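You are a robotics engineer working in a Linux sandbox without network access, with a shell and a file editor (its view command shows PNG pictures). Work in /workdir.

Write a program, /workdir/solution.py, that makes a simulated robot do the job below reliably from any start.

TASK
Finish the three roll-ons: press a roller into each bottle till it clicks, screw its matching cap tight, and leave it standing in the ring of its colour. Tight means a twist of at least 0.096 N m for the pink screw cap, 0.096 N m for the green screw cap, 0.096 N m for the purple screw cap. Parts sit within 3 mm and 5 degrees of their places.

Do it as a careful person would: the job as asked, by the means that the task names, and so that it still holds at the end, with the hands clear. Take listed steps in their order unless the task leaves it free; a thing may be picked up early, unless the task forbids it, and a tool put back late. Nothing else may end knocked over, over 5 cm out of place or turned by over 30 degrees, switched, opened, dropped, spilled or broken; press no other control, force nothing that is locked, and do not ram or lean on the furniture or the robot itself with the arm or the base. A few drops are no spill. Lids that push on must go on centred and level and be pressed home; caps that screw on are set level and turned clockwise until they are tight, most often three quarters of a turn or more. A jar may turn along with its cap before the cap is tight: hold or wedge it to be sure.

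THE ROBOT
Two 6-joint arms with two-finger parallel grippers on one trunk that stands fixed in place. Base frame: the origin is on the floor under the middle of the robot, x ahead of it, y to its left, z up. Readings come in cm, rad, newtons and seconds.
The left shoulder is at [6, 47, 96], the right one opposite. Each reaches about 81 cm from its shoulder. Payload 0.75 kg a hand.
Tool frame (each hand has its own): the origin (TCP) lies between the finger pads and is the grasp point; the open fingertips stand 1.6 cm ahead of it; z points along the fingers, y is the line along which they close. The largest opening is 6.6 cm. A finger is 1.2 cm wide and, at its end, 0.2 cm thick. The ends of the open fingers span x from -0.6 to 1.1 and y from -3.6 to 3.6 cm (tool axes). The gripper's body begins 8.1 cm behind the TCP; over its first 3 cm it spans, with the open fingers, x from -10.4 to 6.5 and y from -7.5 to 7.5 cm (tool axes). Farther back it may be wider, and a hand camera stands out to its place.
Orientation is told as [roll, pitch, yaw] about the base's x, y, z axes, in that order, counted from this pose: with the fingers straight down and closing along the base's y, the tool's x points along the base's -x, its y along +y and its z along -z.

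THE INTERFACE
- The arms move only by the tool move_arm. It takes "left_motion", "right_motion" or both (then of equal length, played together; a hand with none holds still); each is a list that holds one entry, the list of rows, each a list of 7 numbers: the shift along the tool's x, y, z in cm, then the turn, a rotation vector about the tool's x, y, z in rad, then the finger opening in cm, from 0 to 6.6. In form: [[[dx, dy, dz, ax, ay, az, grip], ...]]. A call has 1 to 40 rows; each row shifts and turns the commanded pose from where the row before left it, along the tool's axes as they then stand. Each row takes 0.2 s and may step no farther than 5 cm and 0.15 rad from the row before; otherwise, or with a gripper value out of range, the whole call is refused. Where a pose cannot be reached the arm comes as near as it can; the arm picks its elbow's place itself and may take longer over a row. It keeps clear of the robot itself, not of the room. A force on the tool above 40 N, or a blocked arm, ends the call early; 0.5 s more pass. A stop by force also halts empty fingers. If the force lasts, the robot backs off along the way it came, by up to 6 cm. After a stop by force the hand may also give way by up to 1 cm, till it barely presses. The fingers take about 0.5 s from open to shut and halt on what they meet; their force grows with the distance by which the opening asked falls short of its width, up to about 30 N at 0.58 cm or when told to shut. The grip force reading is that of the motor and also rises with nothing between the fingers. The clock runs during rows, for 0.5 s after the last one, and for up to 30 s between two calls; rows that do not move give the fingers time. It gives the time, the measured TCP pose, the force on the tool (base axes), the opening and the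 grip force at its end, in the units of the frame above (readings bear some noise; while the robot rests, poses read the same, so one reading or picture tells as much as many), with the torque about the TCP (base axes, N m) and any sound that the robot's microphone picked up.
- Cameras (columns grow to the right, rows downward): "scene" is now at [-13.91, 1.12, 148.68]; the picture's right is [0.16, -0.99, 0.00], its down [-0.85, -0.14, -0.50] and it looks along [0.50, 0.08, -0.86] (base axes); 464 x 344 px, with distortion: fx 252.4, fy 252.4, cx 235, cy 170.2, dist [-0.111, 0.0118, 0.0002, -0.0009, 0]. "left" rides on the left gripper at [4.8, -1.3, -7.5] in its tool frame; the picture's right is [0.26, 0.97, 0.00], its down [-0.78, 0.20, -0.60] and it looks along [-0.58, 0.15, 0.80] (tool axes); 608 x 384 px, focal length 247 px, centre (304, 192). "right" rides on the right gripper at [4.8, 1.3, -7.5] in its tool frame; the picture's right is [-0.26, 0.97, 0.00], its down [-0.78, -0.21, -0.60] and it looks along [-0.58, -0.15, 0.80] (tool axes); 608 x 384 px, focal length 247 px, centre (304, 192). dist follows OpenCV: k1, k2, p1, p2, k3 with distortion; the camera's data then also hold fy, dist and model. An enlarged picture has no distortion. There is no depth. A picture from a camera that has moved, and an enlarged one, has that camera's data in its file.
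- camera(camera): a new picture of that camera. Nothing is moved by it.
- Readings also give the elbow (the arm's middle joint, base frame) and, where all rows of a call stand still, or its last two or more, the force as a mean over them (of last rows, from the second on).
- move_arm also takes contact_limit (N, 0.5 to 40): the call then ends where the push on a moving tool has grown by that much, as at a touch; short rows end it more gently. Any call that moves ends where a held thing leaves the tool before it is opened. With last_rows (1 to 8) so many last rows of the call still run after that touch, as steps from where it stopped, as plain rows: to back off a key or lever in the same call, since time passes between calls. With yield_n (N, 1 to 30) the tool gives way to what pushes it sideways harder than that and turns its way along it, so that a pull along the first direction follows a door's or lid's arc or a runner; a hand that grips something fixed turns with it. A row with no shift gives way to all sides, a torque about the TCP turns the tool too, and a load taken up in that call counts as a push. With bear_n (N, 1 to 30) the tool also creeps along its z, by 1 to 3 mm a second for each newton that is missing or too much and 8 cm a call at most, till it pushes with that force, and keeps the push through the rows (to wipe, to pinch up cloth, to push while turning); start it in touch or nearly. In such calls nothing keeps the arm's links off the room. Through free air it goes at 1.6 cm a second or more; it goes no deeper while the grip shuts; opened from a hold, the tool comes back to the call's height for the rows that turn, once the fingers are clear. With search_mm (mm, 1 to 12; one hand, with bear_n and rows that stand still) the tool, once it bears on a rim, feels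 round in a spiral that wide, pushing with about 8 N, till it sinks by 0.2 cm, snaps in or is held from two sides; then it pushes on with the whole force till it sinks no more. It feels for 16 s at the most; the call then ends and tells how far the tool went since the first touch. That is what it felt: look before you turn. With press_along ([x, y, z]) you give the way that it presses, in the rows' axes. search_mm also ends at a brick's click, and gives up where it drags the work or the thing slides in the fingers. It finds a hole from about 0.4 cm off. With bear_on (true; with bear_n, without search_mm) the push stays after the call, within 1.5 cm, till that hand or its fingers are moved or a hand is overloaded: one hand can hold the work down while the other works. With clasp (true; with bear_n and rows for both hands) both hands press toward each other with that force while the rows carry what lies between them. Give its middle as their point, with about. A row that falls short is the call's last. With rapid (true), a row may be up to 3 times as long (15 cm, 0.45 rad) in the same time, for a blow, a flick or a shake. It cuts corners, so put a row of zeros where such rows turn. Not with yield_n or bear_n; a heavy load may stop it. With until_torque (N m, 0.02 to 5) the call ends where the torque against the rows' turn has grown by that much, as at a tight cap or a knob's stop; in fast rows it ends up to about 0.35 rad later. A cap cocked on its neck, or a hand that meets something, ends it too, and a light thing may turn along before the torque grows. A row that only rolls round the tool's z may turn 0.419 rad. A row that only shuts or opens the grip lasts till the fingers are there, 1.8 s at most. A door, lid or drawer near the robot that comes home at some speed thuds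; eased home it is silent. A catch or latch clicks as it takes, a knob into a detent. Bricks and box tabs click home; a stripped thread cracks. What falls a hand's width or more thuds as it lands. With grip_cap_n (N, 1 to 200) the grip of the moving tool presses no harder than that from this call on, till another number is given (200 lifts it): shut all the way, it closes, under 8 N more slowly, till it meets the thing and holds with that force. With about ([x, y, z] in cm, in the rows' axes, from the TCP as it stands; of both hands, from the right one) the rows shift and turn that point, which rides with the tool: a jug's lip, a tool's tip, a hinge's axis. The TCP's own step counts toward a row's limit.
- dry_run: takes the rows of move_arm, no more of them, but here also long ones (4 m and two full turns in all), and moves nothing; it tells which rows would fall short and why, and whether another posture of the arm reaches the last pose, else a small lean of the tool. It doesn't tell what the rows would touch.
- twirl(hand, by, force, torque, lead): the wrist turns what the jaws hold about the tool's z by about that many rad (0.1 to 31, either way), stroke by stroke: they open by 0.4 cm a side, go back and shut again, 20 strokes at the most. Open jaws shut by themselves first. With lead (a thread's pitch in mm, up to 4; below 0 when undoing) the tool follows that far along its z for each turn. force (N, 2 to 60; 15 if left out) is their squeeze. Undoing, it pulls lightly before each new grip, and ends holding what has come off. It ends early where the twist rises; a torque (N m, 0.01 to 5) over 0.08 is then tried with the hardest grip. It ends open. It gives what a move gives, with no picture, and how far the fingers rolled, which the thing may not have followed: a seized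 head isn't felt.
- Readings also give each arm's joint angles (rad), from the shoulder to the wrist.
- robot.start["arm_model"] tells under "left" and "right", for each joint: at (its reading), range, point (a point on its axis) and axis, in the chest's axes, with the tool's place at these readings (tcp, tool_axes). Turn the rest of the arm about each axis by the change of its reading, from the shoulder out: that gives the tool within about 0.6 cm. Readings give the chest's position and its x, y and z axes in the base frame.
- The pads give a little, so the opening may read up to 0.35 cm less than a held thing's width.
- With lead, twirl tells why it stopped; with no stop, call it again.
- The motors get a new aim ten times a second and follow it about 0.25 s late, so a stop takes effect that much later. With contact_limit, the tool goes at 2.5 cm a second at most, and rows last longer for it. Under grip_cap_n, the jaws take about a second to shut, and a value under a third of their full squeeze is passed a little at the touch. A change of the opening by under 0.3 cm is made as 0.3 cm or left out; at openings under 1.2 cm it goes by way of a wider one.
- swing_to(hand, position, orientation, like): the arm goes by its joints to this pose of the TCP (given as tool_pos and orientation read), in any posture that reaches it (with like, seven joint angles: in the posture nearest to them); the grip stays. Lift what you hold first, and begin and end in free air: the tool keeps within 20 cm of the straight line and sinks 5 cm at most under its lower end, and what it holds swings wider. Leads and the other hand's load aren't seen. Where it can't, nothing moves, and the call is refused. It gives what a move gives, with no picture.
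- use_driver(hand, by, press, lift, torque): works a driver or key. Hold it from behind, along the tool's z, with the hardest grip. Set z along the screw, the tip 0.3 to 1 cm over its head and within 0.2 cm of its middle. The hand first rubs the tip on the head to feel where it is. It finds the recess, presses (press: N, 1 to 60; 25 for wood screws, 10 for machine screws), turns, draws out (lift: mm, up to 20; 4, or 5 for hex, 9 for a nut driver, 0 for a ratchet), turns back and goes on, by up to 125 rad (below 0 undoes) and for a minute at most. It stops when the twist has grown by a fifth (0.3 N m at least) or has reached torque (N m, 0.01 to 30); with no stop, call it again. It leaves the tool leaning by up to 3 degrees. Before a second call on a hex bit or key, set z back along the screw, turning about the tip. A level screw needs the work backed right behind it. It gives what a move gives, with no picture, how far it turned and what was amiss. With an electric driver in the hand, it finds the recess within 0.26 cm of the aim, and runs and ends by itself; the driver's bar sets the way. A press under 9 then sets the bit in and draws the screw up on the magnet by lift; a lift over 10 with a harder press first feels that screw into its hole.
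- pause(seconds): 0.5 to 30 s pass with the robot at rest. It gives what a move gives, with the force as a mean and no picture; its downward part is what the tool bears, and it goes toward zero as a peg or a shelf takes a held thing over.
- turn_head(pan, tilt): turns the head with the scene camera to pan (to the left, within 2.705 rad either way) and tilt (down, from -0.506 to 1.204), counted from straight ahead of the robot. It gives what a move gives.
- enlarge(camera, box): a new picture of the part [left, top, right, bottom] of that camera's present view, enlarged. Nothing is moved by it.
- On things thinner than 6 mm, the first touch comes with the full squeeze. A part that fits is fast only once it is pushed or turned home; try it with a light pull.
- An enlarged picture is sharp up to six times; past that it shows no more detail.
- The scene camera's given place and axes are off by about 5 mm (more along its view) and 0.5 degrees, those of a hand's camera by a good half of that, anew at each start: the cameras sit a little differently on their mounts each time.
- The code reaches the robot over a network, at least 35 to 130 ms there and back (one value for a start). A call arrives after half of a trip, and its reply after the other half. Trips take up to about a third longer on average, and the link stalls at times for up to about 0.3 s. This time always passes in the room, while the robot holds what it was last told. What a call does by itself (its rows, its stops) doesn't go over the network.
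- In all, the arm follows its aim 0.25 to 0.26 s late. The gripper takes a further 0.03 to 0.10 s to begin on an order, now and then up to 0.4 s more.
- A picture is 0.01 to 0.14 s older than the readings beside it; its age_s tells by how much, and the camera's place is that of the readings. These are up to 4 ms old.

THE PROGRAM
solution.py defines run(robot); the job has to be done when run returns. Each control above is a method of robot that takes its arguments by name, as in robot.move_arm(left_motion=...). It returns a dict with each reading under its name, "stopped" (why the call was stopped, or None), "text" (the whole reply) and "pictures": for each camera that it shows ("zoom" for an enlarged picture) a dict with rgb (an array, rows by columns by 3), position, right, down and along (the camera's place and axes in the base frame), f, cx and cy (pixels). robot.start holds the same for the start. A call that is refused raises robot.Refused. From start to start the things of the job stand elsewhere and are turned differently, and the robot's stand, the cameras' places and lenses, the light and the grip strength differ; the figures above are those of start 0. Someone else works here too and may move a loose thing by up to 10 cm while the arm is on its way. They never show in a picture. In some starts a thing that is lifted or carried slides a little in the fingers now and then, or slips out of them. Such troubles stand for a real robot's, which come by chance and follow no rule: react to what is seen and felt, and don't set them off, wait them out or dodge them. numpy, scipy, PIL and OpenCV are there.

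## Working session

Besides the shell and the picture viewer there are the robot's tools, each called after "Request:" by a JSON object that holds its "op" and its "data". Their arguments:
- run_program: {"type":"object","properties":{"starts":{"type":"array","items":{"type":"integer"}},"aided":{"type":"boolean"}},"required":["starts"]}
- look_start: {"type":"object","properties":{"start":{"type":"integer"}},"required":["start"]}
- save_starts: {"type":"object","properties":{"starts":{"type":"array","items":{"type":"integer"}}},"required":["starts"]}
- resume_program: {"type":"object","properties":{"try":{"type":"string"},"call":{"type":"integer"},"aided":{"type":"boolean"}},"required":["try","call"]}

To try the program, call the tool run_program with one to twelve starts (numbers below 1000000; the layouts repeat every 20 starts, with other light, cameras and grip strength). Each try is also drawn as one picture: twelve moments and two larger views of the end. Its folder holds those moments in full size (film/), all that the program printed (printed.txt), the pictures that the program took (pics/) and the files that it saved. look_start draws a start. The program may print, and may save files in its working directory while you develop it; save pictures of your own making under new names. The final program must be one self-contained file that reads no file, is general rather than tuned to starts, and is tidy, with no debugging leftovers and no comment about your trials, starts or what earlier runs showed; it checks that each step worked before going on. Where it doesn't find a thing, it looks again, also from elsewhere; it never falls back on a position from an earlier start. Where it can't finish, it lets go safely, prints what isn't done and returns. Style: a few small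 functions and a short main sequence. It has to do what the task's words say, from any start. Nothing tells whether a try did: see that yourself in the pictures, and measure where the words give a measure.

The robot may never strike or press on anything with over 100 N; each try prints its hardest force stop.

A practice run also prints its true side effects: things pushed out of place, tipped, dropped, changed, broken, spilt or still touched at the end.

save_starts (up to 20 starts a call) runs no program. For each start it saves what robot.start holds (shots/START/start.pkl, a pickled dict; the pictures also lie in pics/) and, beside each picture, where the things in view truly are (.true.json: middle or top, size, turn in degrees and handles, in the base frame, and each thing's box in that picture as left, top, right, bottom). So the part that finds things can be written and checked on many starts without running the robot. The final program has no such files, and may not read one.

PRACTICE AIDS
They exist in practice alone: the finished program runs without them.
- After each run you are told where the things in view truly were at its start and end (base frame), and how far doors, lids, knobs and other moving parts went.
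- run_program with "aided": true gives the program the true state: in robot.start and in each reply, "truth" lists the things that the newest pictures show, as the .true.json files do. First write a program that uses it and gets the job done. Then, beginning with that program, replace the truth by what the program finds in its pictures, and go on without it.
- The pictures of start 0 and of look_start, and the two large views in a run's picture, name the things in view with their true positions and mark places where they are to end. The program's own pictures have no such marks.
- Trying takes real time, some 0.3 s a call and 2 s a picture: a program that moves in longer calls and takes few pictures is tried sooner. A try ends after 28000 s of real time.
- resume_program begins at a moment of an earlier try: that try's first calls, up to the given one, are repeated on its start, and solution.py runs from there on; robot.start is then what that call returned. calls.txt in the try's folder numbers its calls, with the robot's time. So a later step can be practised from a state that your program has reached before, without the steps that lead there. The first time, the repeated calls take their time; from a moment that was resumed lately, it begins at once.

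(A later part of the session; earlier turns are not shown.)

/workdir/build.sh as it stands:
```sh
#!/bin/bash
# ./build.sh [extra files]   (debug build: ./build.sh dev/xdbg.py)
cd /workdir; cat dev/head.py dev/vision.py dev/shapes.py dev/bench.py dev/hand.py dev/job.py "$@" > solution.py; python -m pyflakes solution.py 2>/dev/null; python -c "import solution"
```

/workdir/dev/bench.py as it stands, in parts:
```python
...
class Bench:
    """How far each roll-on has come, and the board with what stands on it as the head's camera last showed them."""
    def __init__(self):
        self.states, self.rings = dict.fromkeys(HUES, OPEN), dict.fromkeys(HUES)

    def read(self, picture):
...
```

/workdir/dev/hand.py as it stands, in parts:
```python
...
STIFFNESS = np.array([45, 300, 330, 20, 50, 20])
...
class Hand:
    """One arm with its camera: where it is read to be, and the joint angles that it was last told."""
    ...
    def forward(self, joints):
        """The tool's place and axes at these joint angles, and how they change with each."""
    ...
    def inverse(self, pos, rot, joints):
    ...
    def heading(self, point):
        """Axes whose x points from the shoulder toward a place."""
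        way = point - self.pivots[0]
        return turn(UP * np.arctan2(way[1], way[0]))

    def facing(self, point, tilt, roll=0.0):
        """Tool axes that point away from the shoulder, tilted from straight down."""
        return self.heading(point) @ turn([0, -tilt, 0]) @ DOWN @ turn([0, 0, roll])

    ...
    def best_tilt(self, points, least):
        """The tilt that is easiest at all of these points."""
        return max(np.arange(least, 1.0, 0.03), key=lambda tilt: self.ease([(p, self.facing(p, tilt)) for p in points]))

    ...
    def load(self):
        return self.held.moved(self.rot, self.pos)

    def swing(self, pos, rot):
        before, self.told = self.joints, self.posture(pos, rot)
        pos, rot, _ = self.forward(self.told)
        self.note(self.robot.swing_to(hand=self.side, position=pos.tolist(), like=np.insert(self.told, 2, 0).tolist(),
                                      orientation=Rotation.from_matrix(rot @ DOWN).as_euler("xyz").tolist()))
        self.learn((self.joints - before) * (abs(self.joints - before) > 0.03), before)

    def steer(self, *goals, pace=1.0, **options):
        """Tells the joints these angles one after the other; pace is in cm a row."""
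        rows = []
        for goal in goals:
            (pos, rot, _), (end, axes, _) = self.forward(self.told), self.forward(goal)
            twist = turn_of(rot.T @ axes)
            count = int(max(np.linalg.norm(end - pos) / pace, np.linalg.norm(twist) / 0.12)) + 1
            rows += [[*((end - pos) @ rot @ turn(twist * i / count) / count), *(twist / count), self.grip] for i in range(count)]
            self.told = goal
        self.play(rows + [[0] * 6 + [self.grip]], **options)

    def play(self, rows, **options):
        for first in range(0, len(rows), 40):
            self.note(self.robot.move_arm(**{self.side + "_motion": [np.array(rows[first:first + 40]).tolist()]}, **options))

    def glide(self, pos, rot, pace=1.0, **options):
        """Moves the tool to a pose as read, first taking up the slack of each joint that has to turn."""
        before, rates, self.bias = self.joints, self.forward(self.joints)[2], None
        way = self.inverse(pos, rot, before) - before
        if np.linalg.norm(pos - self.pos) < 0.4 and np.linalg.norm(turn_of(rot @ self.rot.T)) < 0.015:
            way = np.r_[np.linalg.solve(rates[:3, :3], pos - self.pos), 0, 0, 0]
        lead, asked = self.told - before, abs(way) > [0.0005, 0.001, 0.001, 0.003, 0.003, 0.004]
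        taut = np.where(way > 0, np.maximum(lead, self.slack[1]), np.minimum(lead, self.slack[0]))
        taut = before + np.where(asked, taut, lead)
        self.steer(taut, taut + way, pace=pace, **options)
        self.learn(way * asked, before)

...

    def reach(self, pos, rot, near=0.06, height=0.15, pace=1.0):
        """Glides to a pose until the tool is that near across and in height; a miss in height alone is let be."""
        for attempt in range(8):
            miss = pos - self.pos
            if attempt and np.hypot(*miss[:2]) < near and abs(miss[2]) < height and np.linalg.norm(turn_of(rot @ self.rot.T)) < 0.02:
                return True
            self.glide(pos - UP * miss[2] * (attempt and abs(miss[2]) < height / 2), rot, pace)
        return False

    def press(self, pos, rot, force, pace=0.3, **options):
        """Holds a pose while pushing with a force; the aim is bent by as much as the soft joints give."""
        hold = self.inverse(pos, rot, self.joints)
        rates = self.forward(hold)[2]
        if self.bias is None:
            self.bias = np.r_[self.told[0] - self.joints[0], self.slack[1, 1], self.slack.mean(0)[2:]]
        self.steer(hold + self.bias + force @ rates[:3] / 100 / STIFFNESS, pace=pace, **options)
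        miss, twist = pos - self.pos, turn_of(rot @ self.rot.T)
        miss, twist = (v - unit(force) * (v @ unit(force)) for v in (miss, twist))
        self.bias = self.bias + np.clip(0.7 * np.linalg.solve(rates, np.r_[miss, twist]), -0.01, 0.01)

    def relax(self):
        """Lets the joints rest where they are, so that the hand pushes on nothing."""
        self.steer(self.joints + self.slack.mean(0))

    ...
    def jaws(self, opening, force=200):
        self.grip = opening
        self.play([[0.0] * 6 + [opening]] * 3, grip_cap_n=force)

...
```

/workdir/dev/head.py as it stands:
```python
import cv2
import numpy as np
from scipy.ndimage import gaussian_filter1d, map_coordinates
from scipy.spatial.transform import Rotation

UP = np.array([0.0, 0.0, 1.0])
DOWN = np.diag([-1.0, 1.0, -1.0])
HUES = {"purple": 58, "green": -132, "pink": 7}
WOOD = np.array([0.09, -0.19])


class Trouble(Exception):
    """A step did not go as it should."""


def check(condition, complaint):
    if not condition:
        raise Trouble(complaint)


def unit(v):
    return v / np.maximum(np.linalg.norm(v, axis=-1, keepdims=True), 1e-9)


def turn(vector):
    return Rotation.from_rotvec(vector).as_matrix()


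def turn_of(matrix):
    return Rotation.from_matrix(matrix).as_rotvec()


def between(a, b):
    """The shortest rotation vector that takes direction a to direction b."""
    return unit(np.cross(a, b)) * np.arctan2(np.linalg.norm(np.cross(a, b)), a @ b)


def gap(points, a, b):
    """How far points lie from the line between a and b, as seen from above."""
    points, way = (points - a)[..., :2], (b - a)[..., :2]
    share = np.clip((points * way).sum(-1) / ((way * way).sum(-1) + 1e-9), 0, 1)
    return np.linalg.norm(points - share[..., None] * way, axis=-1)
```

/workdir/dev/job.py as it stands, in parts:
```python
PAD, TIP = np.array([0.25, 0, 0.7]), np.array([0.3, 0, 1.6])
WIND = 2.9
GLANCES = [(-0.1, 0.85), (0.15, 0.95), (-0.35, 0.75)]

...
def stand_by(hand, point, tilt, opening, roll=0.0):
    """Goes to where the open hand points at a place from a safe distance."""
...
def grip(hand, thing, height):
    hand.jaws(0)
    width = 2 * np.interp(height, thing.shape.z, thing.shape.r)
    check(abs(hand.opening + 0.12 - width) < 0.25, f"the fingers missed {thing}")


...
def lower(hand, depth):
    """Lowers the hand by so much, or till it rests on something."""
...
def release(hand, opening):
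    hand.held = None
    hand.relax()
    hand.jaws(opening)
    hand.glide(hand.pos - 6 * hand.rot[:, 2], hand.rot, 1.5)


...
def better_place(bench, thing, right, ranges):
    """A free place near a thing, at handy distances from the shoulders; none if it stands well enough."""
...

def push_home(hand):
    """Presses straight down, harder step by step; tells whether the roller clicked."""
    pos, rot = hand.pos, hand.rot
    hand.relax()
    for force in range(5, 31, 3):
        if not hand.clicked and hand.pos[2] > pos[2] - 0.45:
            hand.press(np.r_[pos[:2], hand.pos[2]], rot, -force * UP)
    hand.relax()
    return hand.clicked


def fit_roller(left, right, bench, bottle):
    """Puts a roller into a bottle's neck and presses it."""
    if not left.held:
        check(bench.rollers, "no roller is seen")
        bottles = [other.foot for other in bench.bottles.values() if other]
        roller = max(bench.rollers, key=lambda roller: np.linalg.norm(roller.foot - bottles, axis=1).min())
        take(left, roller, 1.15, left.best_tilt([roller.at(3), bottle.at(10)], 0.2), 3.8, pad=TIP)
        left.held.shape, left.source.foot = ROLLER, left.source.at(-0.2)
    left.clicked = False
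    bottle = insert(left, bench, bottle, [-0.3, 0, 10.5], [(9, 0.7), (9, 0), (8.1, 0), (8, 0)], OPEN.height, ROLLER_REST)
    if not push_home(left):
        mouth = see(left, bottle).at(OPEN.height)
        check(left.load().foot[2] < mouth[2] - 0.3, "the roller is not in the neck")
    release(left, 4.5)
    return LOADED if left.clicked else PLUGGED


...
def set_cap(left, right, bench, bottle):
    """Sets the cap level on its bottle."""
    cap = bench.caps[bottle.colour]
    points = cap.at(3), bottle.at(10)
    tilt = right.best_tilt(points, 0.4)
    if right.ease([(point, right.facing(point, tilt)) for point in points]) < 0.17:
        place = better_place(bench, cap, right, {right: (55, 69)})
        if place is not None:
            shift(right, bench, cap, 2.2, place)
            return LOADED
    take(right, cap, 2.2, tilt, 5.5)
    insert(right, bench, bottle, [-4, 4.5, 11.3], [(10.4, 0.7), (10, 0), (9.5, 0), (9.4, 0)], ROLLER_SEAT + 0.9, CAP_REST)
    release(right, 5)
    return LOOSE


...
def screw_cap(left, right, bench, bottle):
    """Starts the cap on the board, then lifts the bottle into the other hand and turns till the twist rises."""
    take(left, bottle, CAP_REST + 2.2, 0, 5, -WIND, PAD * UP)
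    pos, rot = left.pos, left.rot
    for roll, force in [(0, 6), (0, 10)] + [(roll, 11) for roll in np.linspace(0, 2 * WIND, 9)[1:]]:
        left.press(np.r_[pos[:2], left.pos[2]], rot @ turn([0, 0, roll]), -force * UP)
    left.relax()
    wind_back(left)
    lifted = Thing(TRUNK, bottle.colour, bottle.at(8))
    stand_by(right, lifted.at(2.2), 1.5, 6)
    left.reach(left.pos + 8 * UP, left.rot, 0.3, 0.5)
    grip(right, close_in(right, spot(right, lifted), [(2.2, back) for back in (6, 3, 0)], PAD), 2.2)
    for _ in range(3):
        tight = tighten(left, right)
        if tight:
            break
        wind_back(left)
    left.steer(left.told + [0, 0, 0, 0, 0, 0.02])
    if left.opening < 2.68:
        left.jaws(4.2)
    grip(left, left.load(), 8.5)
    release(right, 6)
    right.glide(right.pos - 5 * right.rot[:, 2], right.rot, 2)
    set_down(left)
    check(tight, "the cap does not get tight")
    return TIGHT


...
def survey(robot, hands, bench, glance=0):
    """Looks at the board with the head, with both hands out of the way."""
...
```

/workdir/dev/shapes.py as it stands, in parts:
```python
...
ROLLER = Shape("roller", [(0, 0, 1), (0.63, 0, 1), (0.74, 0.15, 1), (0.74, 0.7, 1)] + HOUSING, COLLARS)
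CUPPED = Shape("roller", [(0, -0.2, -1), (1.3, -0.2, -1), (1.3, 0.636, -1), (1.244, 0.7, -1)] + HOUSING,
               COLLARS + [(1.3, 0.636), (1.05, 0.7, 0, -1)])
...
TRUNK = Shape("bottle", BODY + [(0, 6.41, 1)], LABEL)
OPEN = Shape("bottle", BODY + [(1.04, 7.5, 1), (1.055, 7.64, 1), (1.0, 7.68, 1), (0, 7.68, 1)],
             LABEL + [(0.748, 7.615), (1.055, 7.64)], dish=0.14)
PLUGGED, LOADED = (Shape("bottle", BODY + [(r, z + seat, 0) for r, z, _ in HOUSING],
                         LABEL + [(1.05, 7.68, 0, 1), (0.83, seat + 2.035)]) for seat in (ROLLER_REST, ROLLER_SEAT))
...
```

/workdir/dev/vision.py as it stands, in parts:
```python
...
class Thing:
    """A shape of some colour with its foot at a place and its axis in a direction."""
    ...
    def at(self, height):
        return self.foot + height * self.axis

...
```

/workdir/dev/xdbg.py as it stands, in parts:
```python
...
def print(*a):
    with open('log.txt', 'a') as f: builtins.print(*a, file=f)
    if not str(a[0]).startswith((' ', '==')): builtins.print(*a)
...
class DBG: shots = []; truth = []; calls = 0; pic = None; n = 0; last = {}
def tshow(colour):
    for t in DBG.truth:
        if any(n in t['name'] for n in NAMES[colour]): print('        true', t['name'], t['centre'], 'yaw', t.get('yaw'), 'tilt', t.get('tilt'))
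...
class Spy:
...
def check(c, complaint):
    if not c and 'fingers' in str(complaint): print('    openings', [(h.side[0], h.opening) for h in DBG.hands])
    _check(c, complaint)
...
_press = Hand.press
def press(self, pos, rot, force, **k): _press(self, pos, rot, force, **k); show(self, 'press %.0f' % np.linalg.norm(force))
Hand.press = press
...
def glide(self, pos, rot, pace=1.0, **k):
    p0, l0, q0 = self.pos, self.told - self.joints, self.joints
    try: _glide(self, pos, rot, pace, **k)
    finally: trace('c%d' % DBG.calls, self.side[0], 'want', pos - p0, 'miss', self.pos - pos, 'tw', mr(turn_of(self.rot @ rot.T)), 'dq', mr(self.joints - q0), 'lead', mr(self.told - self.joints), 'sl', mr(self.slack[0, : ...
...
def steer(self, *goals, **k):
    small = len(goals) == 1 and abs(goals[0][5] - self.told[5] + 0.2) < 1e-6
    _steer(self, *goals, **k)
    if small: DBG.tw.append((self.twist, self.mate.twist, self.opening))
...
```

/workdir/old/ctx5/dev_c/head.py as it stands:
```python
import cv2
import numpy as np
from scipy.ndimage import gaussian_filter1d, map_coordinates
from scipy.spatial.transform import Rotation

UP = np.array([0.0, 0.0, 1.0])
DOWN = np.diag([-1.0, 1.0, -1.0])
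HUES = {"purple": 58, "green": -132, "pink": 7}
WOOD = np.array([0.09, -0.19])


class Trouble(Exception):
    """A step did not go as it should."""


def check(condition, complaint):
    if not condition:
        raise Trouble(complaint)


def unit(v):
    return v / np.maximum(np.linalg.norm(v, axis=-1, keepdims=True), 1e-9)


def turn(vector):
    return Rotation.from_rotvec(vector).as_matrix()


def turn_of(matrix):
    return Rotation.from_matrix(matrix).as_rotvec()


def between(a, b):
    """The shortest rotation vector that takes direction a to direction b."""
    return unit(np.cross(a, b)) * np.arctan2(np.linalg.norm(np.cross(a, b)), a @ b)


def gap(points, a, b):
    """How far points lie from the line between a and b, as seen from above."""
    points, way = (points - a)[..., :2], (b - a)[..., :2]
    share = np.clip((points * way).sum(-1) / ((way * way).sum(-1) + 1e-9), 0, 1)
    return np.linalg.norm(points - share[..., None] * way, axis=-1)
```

```bash
cd /workdir && python - <<'E'
s=open('dev/hand.py').read()
s=s.replace("""        way = self.inverse(pos, rot, before) - before
        if np""","""        way = self.inverse(pos, rot, before) - before
        check((before + way)[2] > 0.2 and np.linalg.norm(self.forward(before + way)[0] - pos) < 0.1, "a place is out of reach")
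        if np""")
s=s.replace("np.arange(least, 1.0, 0.03)","np.arange(least, 0.87, 0.03)")
s=s.replace("pace=1.0, **options):\n        \"\"\"Tells","pace=1.0):\n        \"\"\"Tells").replace("self.play(rows + [[0] * 6 + [self.grip]], **options)","self.play(rows + [[0] * 6 + [self.grip]])")
s=s.replace("def glide(self, pos, rot, pace=1.0, **options):","def glide(self, pos, rot, pace=1.0):").replace("self.steer(taut, taut + way, pace=pace, **options)","self.steer(taut, taut + way, pace=pace)")
s=s.replace("def press(self, pos, rot, force, pace=0.3, **options):","def press(self, pos, rot, force):").replace("/ STIFFNESS, pace=pace, **options)","/ STIFFNESS, pace=0.3)")
open('dev/hand.py','w').write(s)
s=open('dev/bench.py').read()
s=s.replace("self.states, self.rings = dict.fromkeys(HUES, OPEN), dict.fromkeys(HUES)","self.states, self.rings, self.pulls = dict.fromkeys(HUES, OPEN), dict.fromkeys(HUES), []")
open('dev/bench.py','w').write(s)
s=open('dev/job.py').read()
s=s.replace("WIND = 2.9\n","WIND, REACH = 2.9, 74.0\n")
s=s.replace('''def push_home(hand):''','''def drag_board(hand, point, way):
    """Sets the shut fingertips on the board at a point and slides the board along."""
    stand_by(hand, point + 6 * UP, hand.best_tilt([point, point + way], 0.2), 0)
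    hand.reach(point + 6 * UP, hand.rot, 0.3, 0.5)
    lower(hand, 6)
    pos, rot = hand.pos, hand.rot
    for share in np.linspace(0, 1, 12):
        hand.press(np.r_[(pos + share * way)[:2], hand.pos[2]], rot, -15 * UP)
    release(hand, 0)


def push_home(hand):''')
s=s.replace('''    points = cap.at(3), bottle.at(10)
''','''    way = (right.pivots[0] - cap.foot) * [1, 1, 0]
    if np.linalg.norm(way) > REACH:
        bench.pulls.append((better_place(bench, cap, right, {right: (55, 65)}), way - (REACH - 3) * unit(way)))
        drag_board(right, *bench.pulls[-1])
        return LOADED
    points = cap.at(3), bottle.at(10)
''')
s=s.replace('''    lifted = Thing(TRUNK, bottle.colour, bottle.at(8))
    stand_by(right, lifted.at(2.2), 1.5, 6)
''','''    lifted = Thing(TRUNK, bottle.colour, left.load().foot + 8 * UP)
    stand_by(right, lifted.at(2.2) - right.heading(lifted.foot) @ [2, 0, 0], 1.5, 6)
''')
open('dev/job.py','w').write(s)
E
cat > dev/e13.py <<'E'

def run(robot):
    robot = Spy(robot)
    hands = left, right = Hand(robot, "left"), Hand(robot, "right")
    left.mate, right.mate = right, left
    bench = Bench(); bench.states.update(purple=None, pink=None, green=LOADED)
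    survey(robot, hands, bench); tshow('green'); print('board', [(t['centre'], t['yaw']) for t in DBG.truth if 'board' in t['name'] or 'stand' in t['name']])
    set_cap(left, right, bench, bench.bottles['green'])
    survey(robot, hands, bench); tshow('green'); print('board', [(t['centre'], t['yaw']) for t in DBG.truth if 'board' in t['name'] or 'stand' in t['name']])
    point, way = bench.pulls[0]; print('pull', point, way)
    drag_board(right, point + way, -way)
    survey(robot, hands, bench); tshow('green'); print('board', [(t['centre'], t['yaw']) for t in DBG.truth if 'board' in t['name'] or 'stand' in t['name']])
E
./build.sh dev/xdbg.py dev/e13.py; grep -h "r TRUNK" runs/037*/log.txt | awk 'NR%4==1' | grep -o "moved.*tool" | head -12
```

```text
moved [-0.8   0.33  0.65] tool
moved [-0.38  0.63  0.55] tool
moved [-0.59  0.55  0.77] tool
moved [-1.05 -0.29  1.47] tool
moved [-1.37  0.17  1.33] tool
moved [ 0.33 -1.32  0.9 ] tool
moved [-0.35 -1.01  0.46] tool
moved [ 0.28 -0.83  0.45] tool
moved [ 0.26 -0.91  1.21] tool
moved [ 0.35 -1.47  1.66] tool
moved [ 0.84 -1.49  1.63] tool
moved [-1.54  0.25  1.23] tool
```

Request:
{"op": "resume_program", "data": {"try": "037_start45", "call": 851, "aided": true}}

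```text
start 45: the program ran to its end; ended at 1362 s after 70 calls; force stops 0; side effects: none; picture: runs/038_start45/film.png
truly, at the start (base frame, cm): counter stand middle [57.0, -5.1, 76.2], turned -46.0 degrees; rose bottle middle [40.5, 15.7, 78.7], turned -46.0 degrees; mint bottle middle [48.4, 7.4, 78.7], turned -46.0 degrees; lavender bottle middle [39.7, 7.1, 78.7], turned -46.0 degrees; roller middle [30.3, 3.9, 76.4], turned -46.0 degrees; pink screw cap middle [65.0, -28.7, 76.6], turned -46.0 degrees; roller middle [34.1, 0.0, 76.4], turned -46.0 degrees; green screw cap middle [74.3, -23.2, 76.6], turned -46.0 degrees; roller middle [37.9, -4.0, 76.4], turned -46.0 degrees; purple screw cap middle [64.8, -19.8, 76.6], turned -46.0 degrees
truly, at the end (base frame, cm): counter stand middle [58.3, -4.5, 76.2], turned -44.0 degrees; rose bottle middle [54.5, -0.6, 79.7], turned 176.0 degrees; mint bottle middle [41.2, 8.1, 78.7], turned -50.0 degrees; lavender bottle middle [62.2, -8.2, 79.7], turned 178.0 degrees; roller middle [41.2, 8.1, 83.2], turned -33.0 degrees; pink screw cap middle [54.5, -0.6, 84.1], turned 49.0 degrees; roller middle [54.5, -0.6, 84.2], turned -163.0 degrees; green screw cap middle [82.7, -17.0, 76.6], turned -45.0 degrees; roller middle [62.2, -8.2, 84.2], turned -172.0 degrees; purple screw cap middle [62.2, -8.2, 84.1], turned 37.0 degrees
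board [([57.7, -4.9, 76.2], -45.0)]
board [([56.7, -5.4, 76.2], -47.0)]
pull [ 66.42 -23.57  73.94] [-10.46  -4.17   0.  ]
board [([58.3, -4.5, 76.2], -44.0)]
```

```bash
cd /workdir && cut -c1-210 runs/038_start45/log.txt
```

```text
  #0 c3 survey level 74.1 TIGpu[62.9 -7.7] 0.46 LOAgr[41.1  8.9] 0.40 TIGpi[55.3  0.1] 0.50 CAPgr[ 82.4 -16.6] 0.53 RINgr[58.  -3.7] 0.21
        true mint bottle [40.8, 7.9, 78.7] yaw -50.0 tilt 0
        true green screw cap [81.9, -17.8, 76.6] yaw -45.0 tilt 0
board [([57.7, -4.9, 76.2], -45.0)]
== set_cap call 3 cpu 2 the green bottle
    lower r t 1277.9 pos [ 66.45 -23.66  76.89] q [0.85 0.84 0.  ] lead [ 4  6 -3 -1  0  6] F [-1.1, -0.8, 11.8] Tz 0.02 op 0.0 
    lowered 2.94 of 6.00, short 3.06
    press 15 r t 1280.5 pos [ 66.37 -23.67  76.88] q [0.86 0.85 0.  ] lead [ 3 30  8  3 19  0] F [4.4, 0.5, 16.1] Tz 0.0 op 0.0 
    press 15 r t 1282.1 pos [ 65.65 -23.96  76.87] q [0.94 0.8  0.01] lead [ 2 23 19  6 17 -3] F [13.8, 4.5, 16.8] Tz 0.01 op 0.0 
    press 15 r t 1283.7 pos [ 64.53 -24.39  76.89] q [1.04 0.75 0.01] lead [ 1 26 15  8 18 -5] F [12.5, 5.3, 15.2] Tz 0.05 op 0.0 
    press 15 r t 1285.2 pos [ 63.66 -24.71  76.89] q [1.11 0.71 0.  ] lead [ 2 21 21  1 15 -3] F [13.5, 5.2, 14.9] Tz 0.05 op 0.0 
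    press 15 r t 1286.8 pos [ 62.64 -25.11  76.9 ] q [1.19 0.67 0.  ] lead [ 3 22 18 -7 19  2] F [11.5, 5.8, 15.7] Tz 0.0 op 0.0 
    press 15 r t 1288.4 pos [ 61.76 -25.5   76.88] q [1.25 0.64 0.01] lead [ 2 18 25 -4 12  2] F [12.3, 5.5, 15.7] Tz 0.02 op 0.0 
    press 15 r t 1290.0 pos [ 60.66 -25.97  76.91] q [1.33 0.6  0.01] lead [ 1 22 17  1 16  0] F [11.5, 5.4, 15.0] Tz -0.01 op 0.0 
    press 15 r t 1291.5 pos [ 59.82 -26.29  76.89] q [1.38 0.58 0.  ] lead [ 1 19 22 -2 13  0] F [11.4, 4.4, 15.6] Tz 0.03 op 0.0 
    press 15 r t 1293.1 pos [ 58.85 -26.68  76.9 ] q [ 1.44  0.55 -0.  ] lead [ 2 18 22 -7 12  5] F [12.2, 6.1, 15.0] Tz 0.01 op 0.0 
    press 15 r t 1294.7 pos [ 57.89 -27.08  76.9 ] q [1.5  0.51 0.  ] lead [ 2 19 19 -6 16  5] F [11.9, 4.9, 15.8] Tz 0.01 op 0.0 
    press 15 r t 1296.3 pos [ 56.91 -27.46  76.9 ] q [1.56 0.48 0.  ] lead [ 2 20 16 -6 19  5] F [11.7, 3.9, 15.2] Tz 0.02 op 0.0 
    press 15 r t 1297.8 pos [ 56.01 -27.8   76.91] q [1.61 0.46 0.  ] lead [ 2 18 20 -6 14  5] F [10.6, 3.5, 14.2] Tz 0.02 op 0.0 
    release r t 1302.3 pos [ 53.68 -28.47  82.39] q [1.71 0.55 0.01] lead [  1 -41   0   1  -3  -1] F [6.3, 3.3, -2.4] Tz -0.01 op 0.0 
  #1 c36 survey level 74.0 TIGpu[62.  -8.4] 0.46 LOAgr[40.5  8.8] 0.39 TIGpi[54.5 -0.4] 0.51 CAPgr[ 81.2 -17.7] 0.55 RINgr[57.2 -4.3] 0.25
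        true counter stand [56.7, -5.4, 76.2] yaw -47.0 tilt 0
        true rose bottle [53.0, -1.4, 79.7] yaw 174.0 tilt 0
        true mint bottle [40.1, 7.8, 78.7] yaw -52.0 tilt 0
        true lavender bottle [60.5, -9.3, 79.7] yaw 176.0 tilt 0
        true pink screw cap [53.0, -1.4, 84.1] yaw 47.0 tilt 0
        true green screw cap [80.6, -18.9, 76.6] yaw -47.0 tilt 0
        true purple screw cap [60.5, -9.3, 84.1] yaw 35.0 tilt 0
        true mint bottle [40.1, 7.8, 78.7] yaw -52.0 tilt 0
        true green screw cap [80.6, -18.9, 76.6] yaw -47.0 tilt 0
board [([56.7, -5.4, 76.2], -47.0)]
pull [ 66.42 -23.57  73.94] [-10.46  -4.17   0.  ]
    lower r t 1331.8 pos [ 56.13 -27.88  76.93] q [ 1.61  0.46 -0.02] lead [ 4  5  4 -8  4  8] F [1.3, 0.7, 11.7] Tz -0.1 op 0.0 
    lowered 2.81 of 6.00, short 3.19
    press 15 r t 1333.9 pos [ 56.07 -27.88  76.92] q [ 1.6   0.47 -0.03] lead [ 5 22 13 -6 15  9] F [2.3, 0.4, 14.5] Tz 0.02 op 0.0 
    press 15 r t 1335.5 pos [ 56.33 -27.76  76.87] q [ 1.57  0.5  -0.03] lead [  5  34  -4 -10  -2  11] F [-13.3, -5.3, 22.0] Tz -0.02 op 0.0 
    press 15 r t 1337.2 pos [ 57.7  -27.14  76.87] q [ 1.51  0.52 -0.02] lead [ 2 37 -3 -1 -2  3] F [-14.3, -5.0, 23.1] Tz 0.05 op 0.0 
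    press 15 r t 1339.0 pos [ 58.93 -26.64  76.9 ] q [ 1.44  0.55 -0.02] lead [ 0 35  3  0 -6  2] F [-13.7, -5.4, 23.4] Tz 0.02 op 0.0 
    press 15 r t 1340.5 pos [ 59.67 -26.36  76.89] q [ 1.4   0.57 -0.03] lead [ -1  42 -11   0   2   3] F [-12.3, -5.4, 24.9] Tz 0.05 op 0.0 
    press 15 r t 1342.1 pos [ 60.98 -25.84  76.89] q [ 1.32  0.6  -0.02] lead [-2 38 -4  3  4 -2] F [-15.0, -4.9, 22.0] Tz -0.01 op 0.0 
    press 15 r t 1343.7 pos [ 61.75 -25.59  76.88] q [ 1.27  0.62 -0.03] lead [ -2  45 -19  -2  20   4] F [-15.3, -4.9, 23.7] Tz 0.01 op 0.0 
    press 15 r t 1345.3 pos [ 62.91 -25.13  76.88] q [ 1.18  0.67 -0.03] lead [-1 39 -5 -9  9  9] F [-14.1, -4.1, 22.6] Tz -0.03 op 0.0 
    press 15 r t 1346.6 pos [ 63.75 -24.88  76.85] q [ 1.11  0.72 -0.02] lead [-1 38  1 -2  0 -1] F [-14.2, -5.2, 22.4] Tz 0.01 op 0.0 
    press 15 r t 1348.3 pos [ 64.79 -24.5   76.88] q [ 1.02  0.76 -0.02] lead [-1 35 10  0 -7 -3] F [-14.5, -4.5, 21.5] Tz -0.02 op 0.0 
    press 15 r t 1349.9 pos [ 65.61 -24.15  76.88] q [ 0.95  0.79 -0.02] lead [ 0 38  4 -1 -4  0] F [-15.5, -5.8, 22.4] Tz 0.03 op 0.0 
    press 15 r t 1351.7 pos [ 66.64 -23.77  76.87] q [ 0.85  0.85 -0.02] lead [ 0 35 10  0 -7  0] F [-9.8, -3.0, 21.9] Tz 0.0 op 0.0 
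    release r t 1356.2 pos [ 63.92 -24.77  80.74] q [ 1.05  0.85 -0.02] lead [ -1 -49  -8   1   6   1] F [10.1, 3.3, -2.5] Tz 0.01 op 0.0 
  #2 c70 survey level 74.0 TIGpu[63.8 -7.2] 0.47 LOAgr[41.6  9.1] 0.38 TIGpi[56.   0.5] 0.54 CAPgr[ 83.3 -15.8] 0.64 RINgr[58.8 -3.3] 0.29
        true counter stand [58.3, -4.5, 76.2] yaw -44.0 tilt 0
        true rose bottle [54.5, -0.6, 79.7] yaw 176.0 tilt 0
        true mint bottle [41.2, 8.1, 78.7] yaw -50.0 tilt 0
        true lavender bottle [62.2, -8.2, 79.7] yaw 178.0 tilt 0
        true pink screw cap [54.5, -0.6, 84.1] yaw 49.0 tilt 0
        true green screw cap [82.7, -17.0, 76.6] yaw -45.0 tilt 0
        true purple screw cap [62.2, -8.2, 84.1] yaw 37.0 tilt 0
        true mint bottle [41.2, 8.1, 78.7] yaw -50.0 tilt 0
        true green screw cap [82.7, -17.0, 76.6] yaw -45.0 tilt 0
board [([58.3, -4.5, 76.2], -44.0)]
```

```bash
cd /workdir && grep -E "^c9(4[3-9]|5[0-9]) " runs/037_start45/trace.txt | cut -c1-260; ls runs/037_start45/film | head -20; ls runs/038_start45/film
```

```text
c944 r want [13.29  4.97 -1.1 ] miss [-12.77  -5.05   1.48] tw [  4 -24  -2] dq [ -3  -2  -4  -3 -18  -1] lead [ -2 -37 -36  -1   4   2] sl [ -4 -96  -9] [ -1 -37   6] F [-17.8, -7.2, 3.3] op 5.25 
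c945 r want [12.77  5.05 -1.48] miss [-13.08  -5.16  -0.13] tw [  0 -15  -2] dq [  0   5  42   0 -37  -1] lead [  1 -20 -78  -2  34   5] sl [ -4 -96  -9] [  1 -37   6] F [-2.5, -1.2, 4.2] op 5.25 
c946 r want [13.08  5.16  0.13] miss [-13.51  -5.29  -1.3 ] tw [-1 -7 -7] dq [  0 -13  63   0 -44   5] lead [   3  291 -741   -4  376    8] sl [ -4 -96  -9] [  1 -37   6] F [11.6, 1.7, 9.4] op 5.22 
c947 r want [13.51  5.29  1.3 ] miss [-19.4   -7.42  -1.28] tw [ -5   4 -10] dq [   2 -301  605    3 -293   -2] lead [    3   873 -1947    -9   990    14] sl [ -4 -96  -9] [  3 -37   6] F [9.7, 3.5, 3.3] op 5.24 
c948 r want [19.4   7.42  1.28] miss [-43.35 -16.29  -1.65] tw [-20  15  -9] dq [  10 -572 1194   -5 -606    4] lead [   -7  2023 -4341    -9  2212    17] sl [ -4 -96  -9] [  3 -37   6] F [4.4, 1.4, -3.9] op 5.25 
c950 r want [43.35 16.29  1.65] miss [-54.94 -20.87  -1.74] tw [-18   1 -13] dq [  -1 -185  452   -9 -281   10] lead [ -1 -67  -1  -1  21   5] sl [ -1 -96  -1] [  3 -67   6] F [2.7, 1.0, -4.4] op 5.25 right hand out of reach, approached as far as the arm can: 
c952 r want [54.94 20.87  1.74] miss [-13.64  -4.9    1.21] tw [ 0 -3  4] dq [   -6  1028 -2277    14  1239   -18] lead [  -4   18 -124   -1   61    4] sl [ -3 -96  -1] [  3 -67   6] F [-12.9, -4.2, 0.6] op 5.25 
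c953 r want [13.64  4.9  -1.21] miss [-14.42  -5.28  -1.28] tw [-5  6 -6] dq [  0 -18 119  -4 -91  10] lead [  -7  354 -843   -7  433   11] sl [ -7 -96  -1] [  3 -67   6] F [9.3, 4.0, -0.2] op 5.26 
c957 r want [-1.55 -0.64  5.76] miss [-0.96 -0.22  0.57] tw [-5 27 -6] dq [   1 -208  190    3   45    6] lead [ -8 -65 -30   0  23  -2] sl [ -8 -77  -1] [  3 -67 -15] F [10.4, 4.0, -2.7] op 5.45 
c958 r want [-1.17 -0.51  4.84] miss [-0.58 -0.29  0.45] tw [-3  8 -2] dq [  -2 -137   78    0   67    1] lead [ -7 -50 -49   0  30  -3] sl [ -8 -61  -1] [  3 -67 -15] F [10.4, 5.1, -1.2] op 5.45 
c959 r want [0.   0.   5.52] miss [-0.49 -0.22 -0.14] tw [0 1 2] dq [ -1 -55 -80   0 136  -1] lead [  -7  -35 -101   -1   56    0] sl [ -8 -45  -1] [  3 -67 -15] F [-0.2, 0.4, -4.8] op 5.45 
00_0s.png
01_89s.png
02_170s.png
03_402s.png
04_539s.png
05_755s.png
06_1009s.png
07_1232s.png
08_1359s.png
09_1459s.png
10_1544s.png
11_1748s.png
00_0s.png
01_47s.png
02_96s.png
03_135s.png
04_213s.png
05_338s.png
06_525s.png
07_684s.png
08_841s.png
09_987s.png
10_1214s.png
11_1362s.png
```

View /workdir/runs/038_start45/film.png

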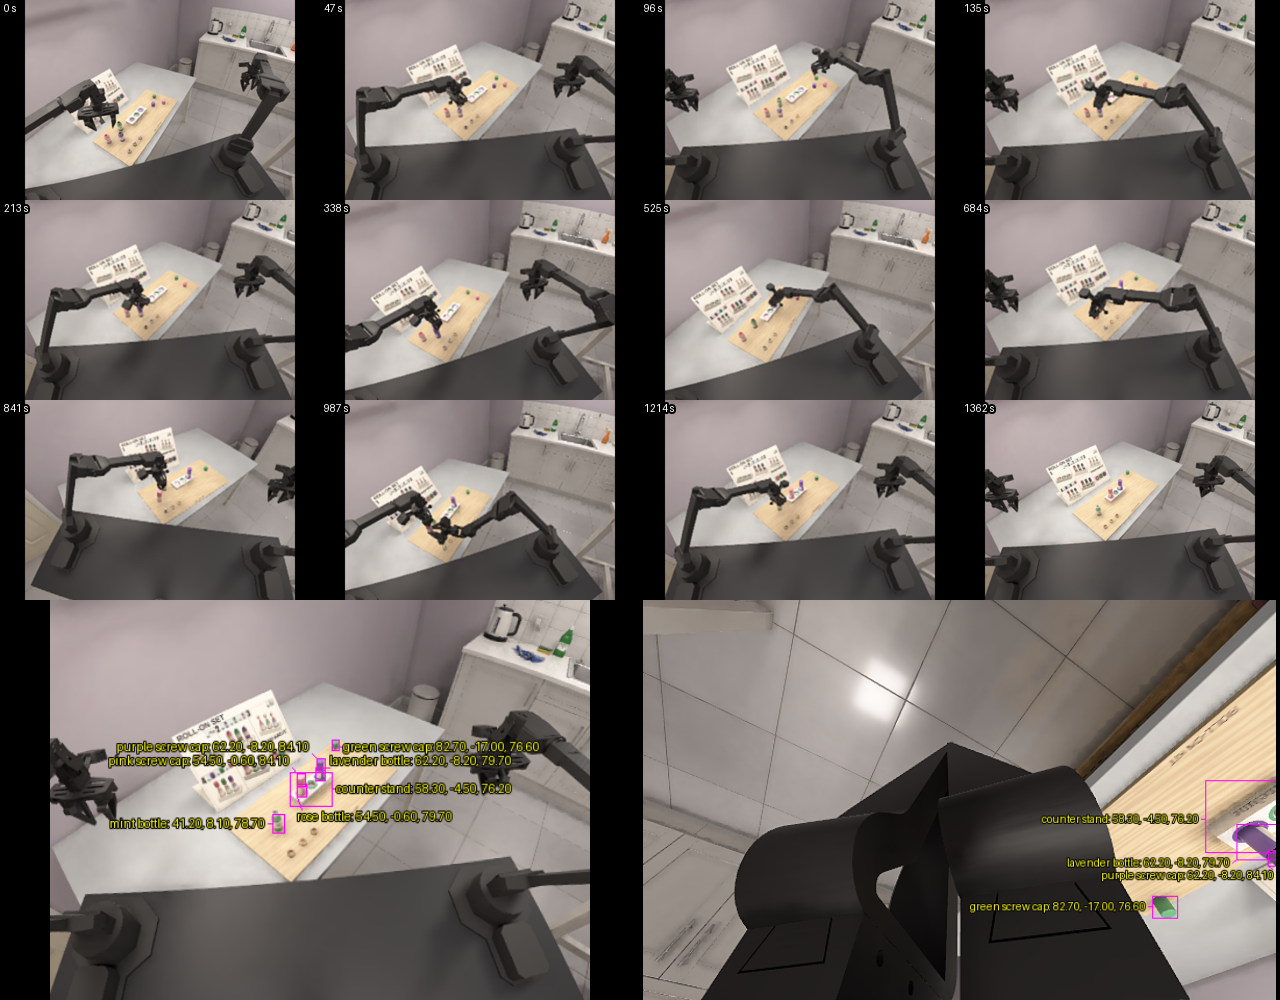

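```bash
cd /workdir && cat > dev/e13.py <<'E'

def where(robot):
    t = robot.camera(camera='scene')['truth']
    return np.array(next(x['centre'] for x in t if x['name'] == 'green screw cap')[:2])
def run(robot):
    robot = Spy(robot)
    hands = left, right = Hand(robot, "left"), Hand(robot, "right")
    left.mate, right.mate = right, left; hand = right
    point = np.array([66.4, -23.6, 74.]); way = np.array([-4.65, -1.85, 0])
    for tilt, roll, opening, force in [(0.5, 0, 0, 28), (0.5, 0, 4, 15), (0.5, 0, 4, 28), (0.45, 1.57, 0, 20), (0.45, -1.57, 0, 20), (0.8, 0, 4, 20), (0.5, 0, 0, 8)]:
        for sign in (1, -1):
            p = point + way * (sign < 0)
            rot = hand.facing(p, tilt, roll); hand.swing(p + 14 * UP, rot); hand.jaws(opening)
            before = where(robot)
            hand.reach(p + 6 * UP, hand.rot, 0.3, 0.5); lower(hand, 6)
            pos, rot = hand.pos, hand.rot; F = []
            for share in np.linspace(0, 1, 6):
                hand.press(np.r_[(pos + sign * share * way)[:2], hand.pos[2]], rot, -force * UP); F.append(hand.reply['right_force'])
            moved = hand.pos - pos
            hand.relax(); hand.glide(hand.pos + 10 * UP, hand.rot, 2)
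            print('T', tilt, roll, opening, force, sign, 'hand %.1f' % (moved @ unit(way)), 'cap %.1f' % ((where(robot) - before) @ unit(way)[:2]), 'F', np.mean(F[2:], 0))
E
sed -i 's/^def press(self, pos, rot, force, \*\*k)/def press(self, pos, rot, force, **k)/' dev/xdbg.py; ./build.sh dev/xdbg.py dev/e13.py
```

```text
(no output)
```

Request:
{"op": "resume_program", "data": {"try": "037_start45", "call": 851, "aided": true}}

```text
start 45: the program crashed; ended at 1315 s after 37 calls; force stops 1, the hardest at 40 N; side effects: roller board is still touched; picture: runs/039_start45/film.png
truly, at the start (base frame, cm): counter stand middle [57.0, -5.1, 76.2], turned -46.0 degrees; rose bottle middle [40.5, 15.7, 78.7], turned -46.0 degrees; mint bottle middle [48.4, 7.4, 78.7], turned -46.0 degrees; lavender bottle middle [39.7, 7.1, 78.7], turned -46.0 degrees; roller middle [30.3, 3.9, 76.4], turned -46.0 degrees; pink screw cap middle [65.0, -28.7, 76.6], turned -46.0 degrees; roller middle [34.1, 0.0, 76.4], turned -46.0 degrees; green screw cap middle [74.3, -23.2, 76.6], turned -46.0 degrees; roller middle [37.9, -4.0, 76.4], turned -46.0 degrees; purple screw cap middle [64.8, -19.8, 76.6], turned -46.0 degrees
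truly, at the end (base frame, cm): counter stand middle [58.1, -4.6, 76.2], turned -45.0 degrees; rose bottle middle [54.3, -0.7, 79.7], turned 176.0 degrees; mint bottle middle [41.1, 8.0, 78.7], turned -50.0 degrees; lavender bottle middle [62.0, -8.4, 79.7], turned 178.0 degrees; pink screw cap middle [54.3, -0.7, 84.1], turned 49.0 degrees; green screw cap middle [82.5, -17.2, 76.6], turned -45.0 degrees; purple screw cap middle [62.0, -8.4, 84.1], turned 37.0 degrees; roll-on kit board middle [55.0, -7.3, 74.9], turned -46.0 degrees; roll-on leaflet middle [71.5, 20.6, 87.3], turned -49.0 degrees
T 0.5 0 0 28 1 hand 5.0 cap 1.0 F [18.02  6.82 25.2 ]
Traceback (most recent call last):
  File "solution.py", line 1121, in run
    hand.press(np.r_[(pos + sign * share * way)[:2], hand.pos[2]], rot, -force * UP); F.append(hand.reply['right_force'])
    ~~~~~~~~~~^^^^^^^^^^^^^^^^^^^^^^^^^^^^^^^^^^^^^^^^^^^^^^^^^^^^^^^^^^^^^^^^^^^^^^
  File "solution.py", line 1071, in press
    def press(self, pos, rot, force, **k): _press(self, pos, rot, force, **k); show(self, 'press %.0f' % np.linalg.norm(force))
                                           ~~~~~~^^^^^^^^^^^^^^^^^^^^^^^^^^^^
  File "solution.py", line 528, in press
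    self.steer(hold + self.bias + force @ rates[:3] / 100 / STIFFNESS, pace=0.3)
    ~~~~~~~~~~^^^^^^^^^^^^^^^^^^^^^^^^^^^^^^^^^^^^^^^^^^^^^^^^^^^^^^^^^^^^^^^^^^
  File "solution.py", line 1085, in steer
    _steer(self, *goals, **k)
    ~~~~~~^^^^^^^^^^^^^^^^^^^
  File "solution.py", line 486, in steer
    self.play(rows + [[0] * 6 + [self.grip]])
    ~~~~~~~~~^^^^^^^^^^^^^^^^^^^^^^^^^^^^^^^^
  File "solution.py", line 490, in play
    self.note(self.robot.move_arm(**{self.side + "_motion": [np.array(rows[first:first + 40]).tolist()]}, **options))
    ~~~~~~~~~^^^^^^^^^^^^^^^^^^^^^^^^^^^^^^^^^^^^^^^^^^^^^^^^^^^^^^^^^^^^^^^^^^^^^^^^^^^^^^^^^^^^^^^^^^^^^^^^^^^^^^^^
  File "solution.py", line 417, in note
    check(not reply.get("stopped"), reply.get("stopped"))
    ~~~~~^^^^^^^^^^^^^^^^^^^^^^^^^^^^^^^^^^^^^^^^^^^^^^^^
  File "solution.py", line 1046, in check
    _check(c, complaint)
    ~~~~~~^^^^^^^^^^^^^^
  File "solution.py", line 18, in check
    raise Trouble(complaint)
<run_path>.Trouble: stopped in row 5 (right hand): the force on the tool passed its limit at 40 N (the readings are from after the stop); the commanded pose is now the measured one
```

```bash
cd /workdir && sed -i 's/for tilt, roll, opening, force in .*/for tilt, roll, opening, force in [(0.5, 0, 4, 15), (0.45, 1.57, 0, 15), (0.45, -1.57, 0, 15), (0.8, 0, 4, 15), (0.8, 0, 0, 15), (0.35, 0, 0, 15), (0.5, 0, 0, 8)]:/' dev/e13.py; ./build.sh dev/xdbg.py dev/e13.py
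```

```text
(no output)
```

Request:
{"op": "resume_program", "data": {"try": "037_start45", "call": 851, "aided": true}}

```text
start 45: the program ran to its end; ended at 1707 s after 295 calls; force stops 0; side effects: none; picture: runs/040_start45/film.png
truly, at the start (base frame, cm): counter stand middle [57.0, -5.1, 76.2], turned -46.0 degrees; rose bottle middle [40.5, 15.7, 78.7], turned -46.0 degrees; mint bottle middle [48.4, 7.4, 78.7], turned -46.0 degrees; lavender bottle middle [39.7, 7.1, 78.7], turned -46.0 degrees; roller middle [30.3, 3.9, 76.4], turned -46.0 degrees; pink screw cap middle [65.0, -28.7, 76.6], turned -46.0 degrees; roller middle [34.1, 0.0, 76.4], turned -46.0 degrees; green screw cap middle [74.3, -23.2, 76.6], turned -46.0 degrees; roller middle [37.9, -4.0, 76.4], turned -46.0 degrees; purple screw cap middle [64.8, -19.8, 76.6], turned -46.0 degrees
truly, at the end (base frame, cm): counter stand middle [57.9, -4.7, 76.2], turned -45.0 degrees; rose bottle middle [54.1, -0.8, 79.7], turned 175.0 degrees; mint bottle middle [41.0, 8.0, 78.7], turned -50.0 degrees; lavender bottle middle [61.7, -8.5, 79.7], turned 178.0 degrees; pink screw cap middle [54.1, -0.8, 84.1], turned 49.0 degrees; green screw cap middle [82.1, -17.6, 76.6], turned -45.0 degrees; purple screw cap middle [61.7, -8.5, 84.1], turned 37.0 degrees; roll-on kit board middle [54.7, -7.4, 74.9], turned -46.0 degrees; roll-on leaflet middle [71.5, 20.6, 87.3], turned -49.0 degrees
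T 0.5 0 4 15 1 hand 5.0 cap 0.2 F [12.03  3.8  14.93]
T 0.5 0 4 15 -1 hand -5.0 cap -0.3 F [-13.5   -5.78  22.52]
T 0.45 1.57 0 15 1 hand 5.0 cap 0.0 F [11.38  4.65 14.32]
T 0.45 1.57 0 15 -1 hand -4.9 cap -0.3 F [-14.1   -5.72  22.02]
T 0.45 -1.57 0 15 1 hand 5.0 cap 0.2 F [12.12  4.78 14.9 ]
T 0.45 -1.57 0 15 -1 hand -5.1 cap -0.2 F [-12.98  -4.92  19.2 ]
T 0.8 0 4 15 1 hand 4.9 cap 0.4 F [10.65  2.38 13.95]
T 0.8 0 4 15 -1 hand -4.9 cap -0.4 F [-6.47 -2.02 20.77]
T 0.8 0 0 15 1 hand 5.0 cap 0.9 F [10.18  5.5  14.07]
T 0.8 0 0 15 -1 hand -4.9 cap -0.4 F [-11.8   -5.62  21.67]
T 0.35 0 0 15 1 hand 5.1 cap 0.5 F [12.15  5.05 14.18]
T 0.35 0 0 15 -1 hand -5.0 cap -1.0 F [-13.65  -5.65  21.52]
T 0.5 0 0 8 1 hand 5.0 cap 0.5 F [10.03  3.85 10.6 ]
T 0.5 0 0 8 -1 hand -4.9 cap -0.5 F [-11.62  -4.15  14.12]
```

```bash
cd /workdir && grep -E "CUPPED|grip l" runs/037_start45/log.txt | sed -n '3,5p' | cut -c1-170; python - <<'E'
s=open('dev/job.py').read()
a=s.index('def drag_board'); b=s.index('def push_home')
s=s[:a]+'''def slide_board(hand, bench, way):
    """Slides the board along a way, with the cup that was emptied first as a handle."""
    cup = bench.cup.moved(np.eye(3), bench.slid)
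    stand_by(hand, cup.at(2), hand.best_tilt([cup.at(3)], 0.2), 4.5)
    hand.reach(cup.at(2) - hand.rot @ TIP, hand.rot)
    lower(hand, 3.5)
    grip(hand, cup, 0.3)
    pos, rot, slid = hand.pos, hand.rot, bench.slid
    for share in np.minimum(np.arange(18) / 12, 1):
        hand.press(np.r_[(pos + share * way)[:2], hand.pos[2]], rot, -6 * UP)
        bench.slid = slid + (hand.pos - pos) * FLAT
    release(hand, 4.5)


'''+s[b:]
s=s.replace('''    way = (right.pivots[0] - cap.foot) * [1, 1, 0]
    if np.linalg.norm(way) > REACH:
        bench.pulls.append((better_place(bench, cap, right, {right: (55, 65)}), way - (REACH - 3) * unit(way)))
        drag_board(right, *bench.pulls[-1])
        return LOADED
''','''    way = (right.pivots[0] - cap.foot) * FLAT
    if np.linalg.norm(way) > REACH:
        slide_board(left, bench, way - (REACH - 2) * unit(way))
        return LOADED
''')
s=s.replace('''        left.held.shape, left.source.foot = ROLLER, left.source.at(-0.2)
''','''        left.held.shape, left.source.foot = ROLLER, left.source.at(-0.2)
        bench.cup = bench.cup or left.source
''')
open('dev/job.py','w').write(s)
s=open('dev/bench.py').read()
s=s.replace("self.states, self.rings, self.pulls = dict.fromkeys(HUES, OPEN), dict.fromkeys(HUES), []","self.states, self.rings = dict.fromkeys(HUES, OPEN), dict.fromkeys(HUES)\n        self.cup, self.slid = None, np.zeros(3)")
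open('dev/bench.py','w').write(s)
s=open('dev/head.py').read()
s=s.replace("UP = np.array([0.0, 0.0, 1.0])","UP, FLAT = np.array([0.0, 0.0, 1.0]), np.array([1.0, 1.0, 0.0])")
open('dev/head.py','w').write(s)
E
```

```text
  #4 c17 l CUPPED white m 0.86 foot [37.71 -5.29 75.39] ax [-0.03  0.05] moved [-0.08 -0.01  0.1 ] tool [ 0.48 -0.11  8.08]
  #5 c19 l CUPPED white m 0.89 foot [37.62 -5.22 75.41] ax [-0.03  0.05] moved [-0.01 -0.07  0.05] tool [ 0.55 -0.03  5.32]
    grip l t 34.1 pos [37.64 -5.47 78.6 ] q [0.89 1.04 0.04] lead [  0 -20   2   4  -3  -6] F [-1.9, 5.6, 2.0] Tz 0.01 op 1.81 
```

```bash
cd /workdir && cat > dev/e13.py <<'E'

def where(robot):
    t = robot.camera(camera='scene')['truth']
    print('T', [(x['name'][:9], x['centre'][:2], x['yaw']) for x in t if x['name'] in ('green screw cap', 'counter stand', 'mint bottle')])
def run(robot):
    robot = Spy(robot)
    hands = left, right = Hand(robot, "left"), Hand(robot, "right")
    left.mate, right.mate = right, left
    bench = Bench(); bench.states.update(purple=None, pink=None, green=LOADED)
    bench.cup = Thing(CUPPED, 'white', [37.62, -5.22, 75.21], [-0.03, 0.05, 1])
    survey(robot, hands, bench); where(robot)
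    set_cap(left, right, bench, bench.bottles['green'])
    survey(robot, hands, bench); where(robot); print('slid', bench.slid)
    slide_board(left, bench, -bench.slid)
    survey(robot, hands, bench); where(robot); print('slid', bench.slid)
E
./build.sh dev/xdbg.py dev/e13.py
```

```text
(no output)
```

Request:
{"op": "resume_program", "data": {"try": "037_start45", "call": 851, "aided": true}}

```text
start 45: the program ran to its end; ended at 1377 s after 86 calls; force stops 0; side effects: none; picture: runs/041_start45/film.png
truly, at the start (base frame, cm): counter stand middle [57.0, -5.1, 76.2], turned -46.0 degrees; rose bottle middle [40.5, 15.7, 78.7], turned -46.0 degrees; mint bottle middle [48.4, 7.4, 78.7], turned -46.0 degrees; lavender bottle middle [39.7, 7.1, 78.7], turned -46.0 degrees; roller middle [30.3, 3.9, 76.4], turned -46.0 degrees; pink screw cap middle [65.0, -28.7, 76.6], turned -46.0 degrees; roller middle [34.1, 0.0, 76.4], turned -46.0 degrees; green screw cap middle [74.3, -23.2, 76.6], turned -46.0 degrees; roller middle [37.9, -4.0, 76.4], turned -46.0 degrees; purple screw cap middle [64.8, -19.8, 76.6], turned -46.0 degrees
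truly, at the end (base frame, cm): counter stand middle [57.5, -5.3, 76.2], turned -46.0 degrees; rose bottle middle [53.8, -1.3, 79.7], turned 175.0 degrees; mint bottle middle [40.7, 7.7, 78.7], turned -51.0 degrees; lavender bottle middle [61.4, -9.1, 79.7], turned 177.0 degrees; roller middle [40.7, 7.7, 83.2], turned -35.0 degrees; pink screw cap middle [53.8, -1.3, 84.1], turned 48.0 degrees; green screw cap middle [81.7, -18.4, 76.6], turned -46.0 degrees; purple screw cap middle [61.4, -9.1, 84.1], turned 36.0 degrees
T [('counter s', [57.7, -4.9], -45.0), ('mint bott', [40.8, 7.9], -50.0), ('green scr', [81.9, -17.8], -45.0)]
T [('counter s', [47.6, -7.1], -40.0), ('mint bott', [29.6, 4.0], -45.0), ('green scr', [72.9, -17.7], -40.0)]
slid [-10.26  -4.06   0.  ]
T [('counter s', [57.5, -5.3], -46.0), ('mint bott', [40.7, 7.7], -51.0), ('green scr', [81.7, -18.4], -46.0)]
slid [-0.06 -0.09  0.  ]
```

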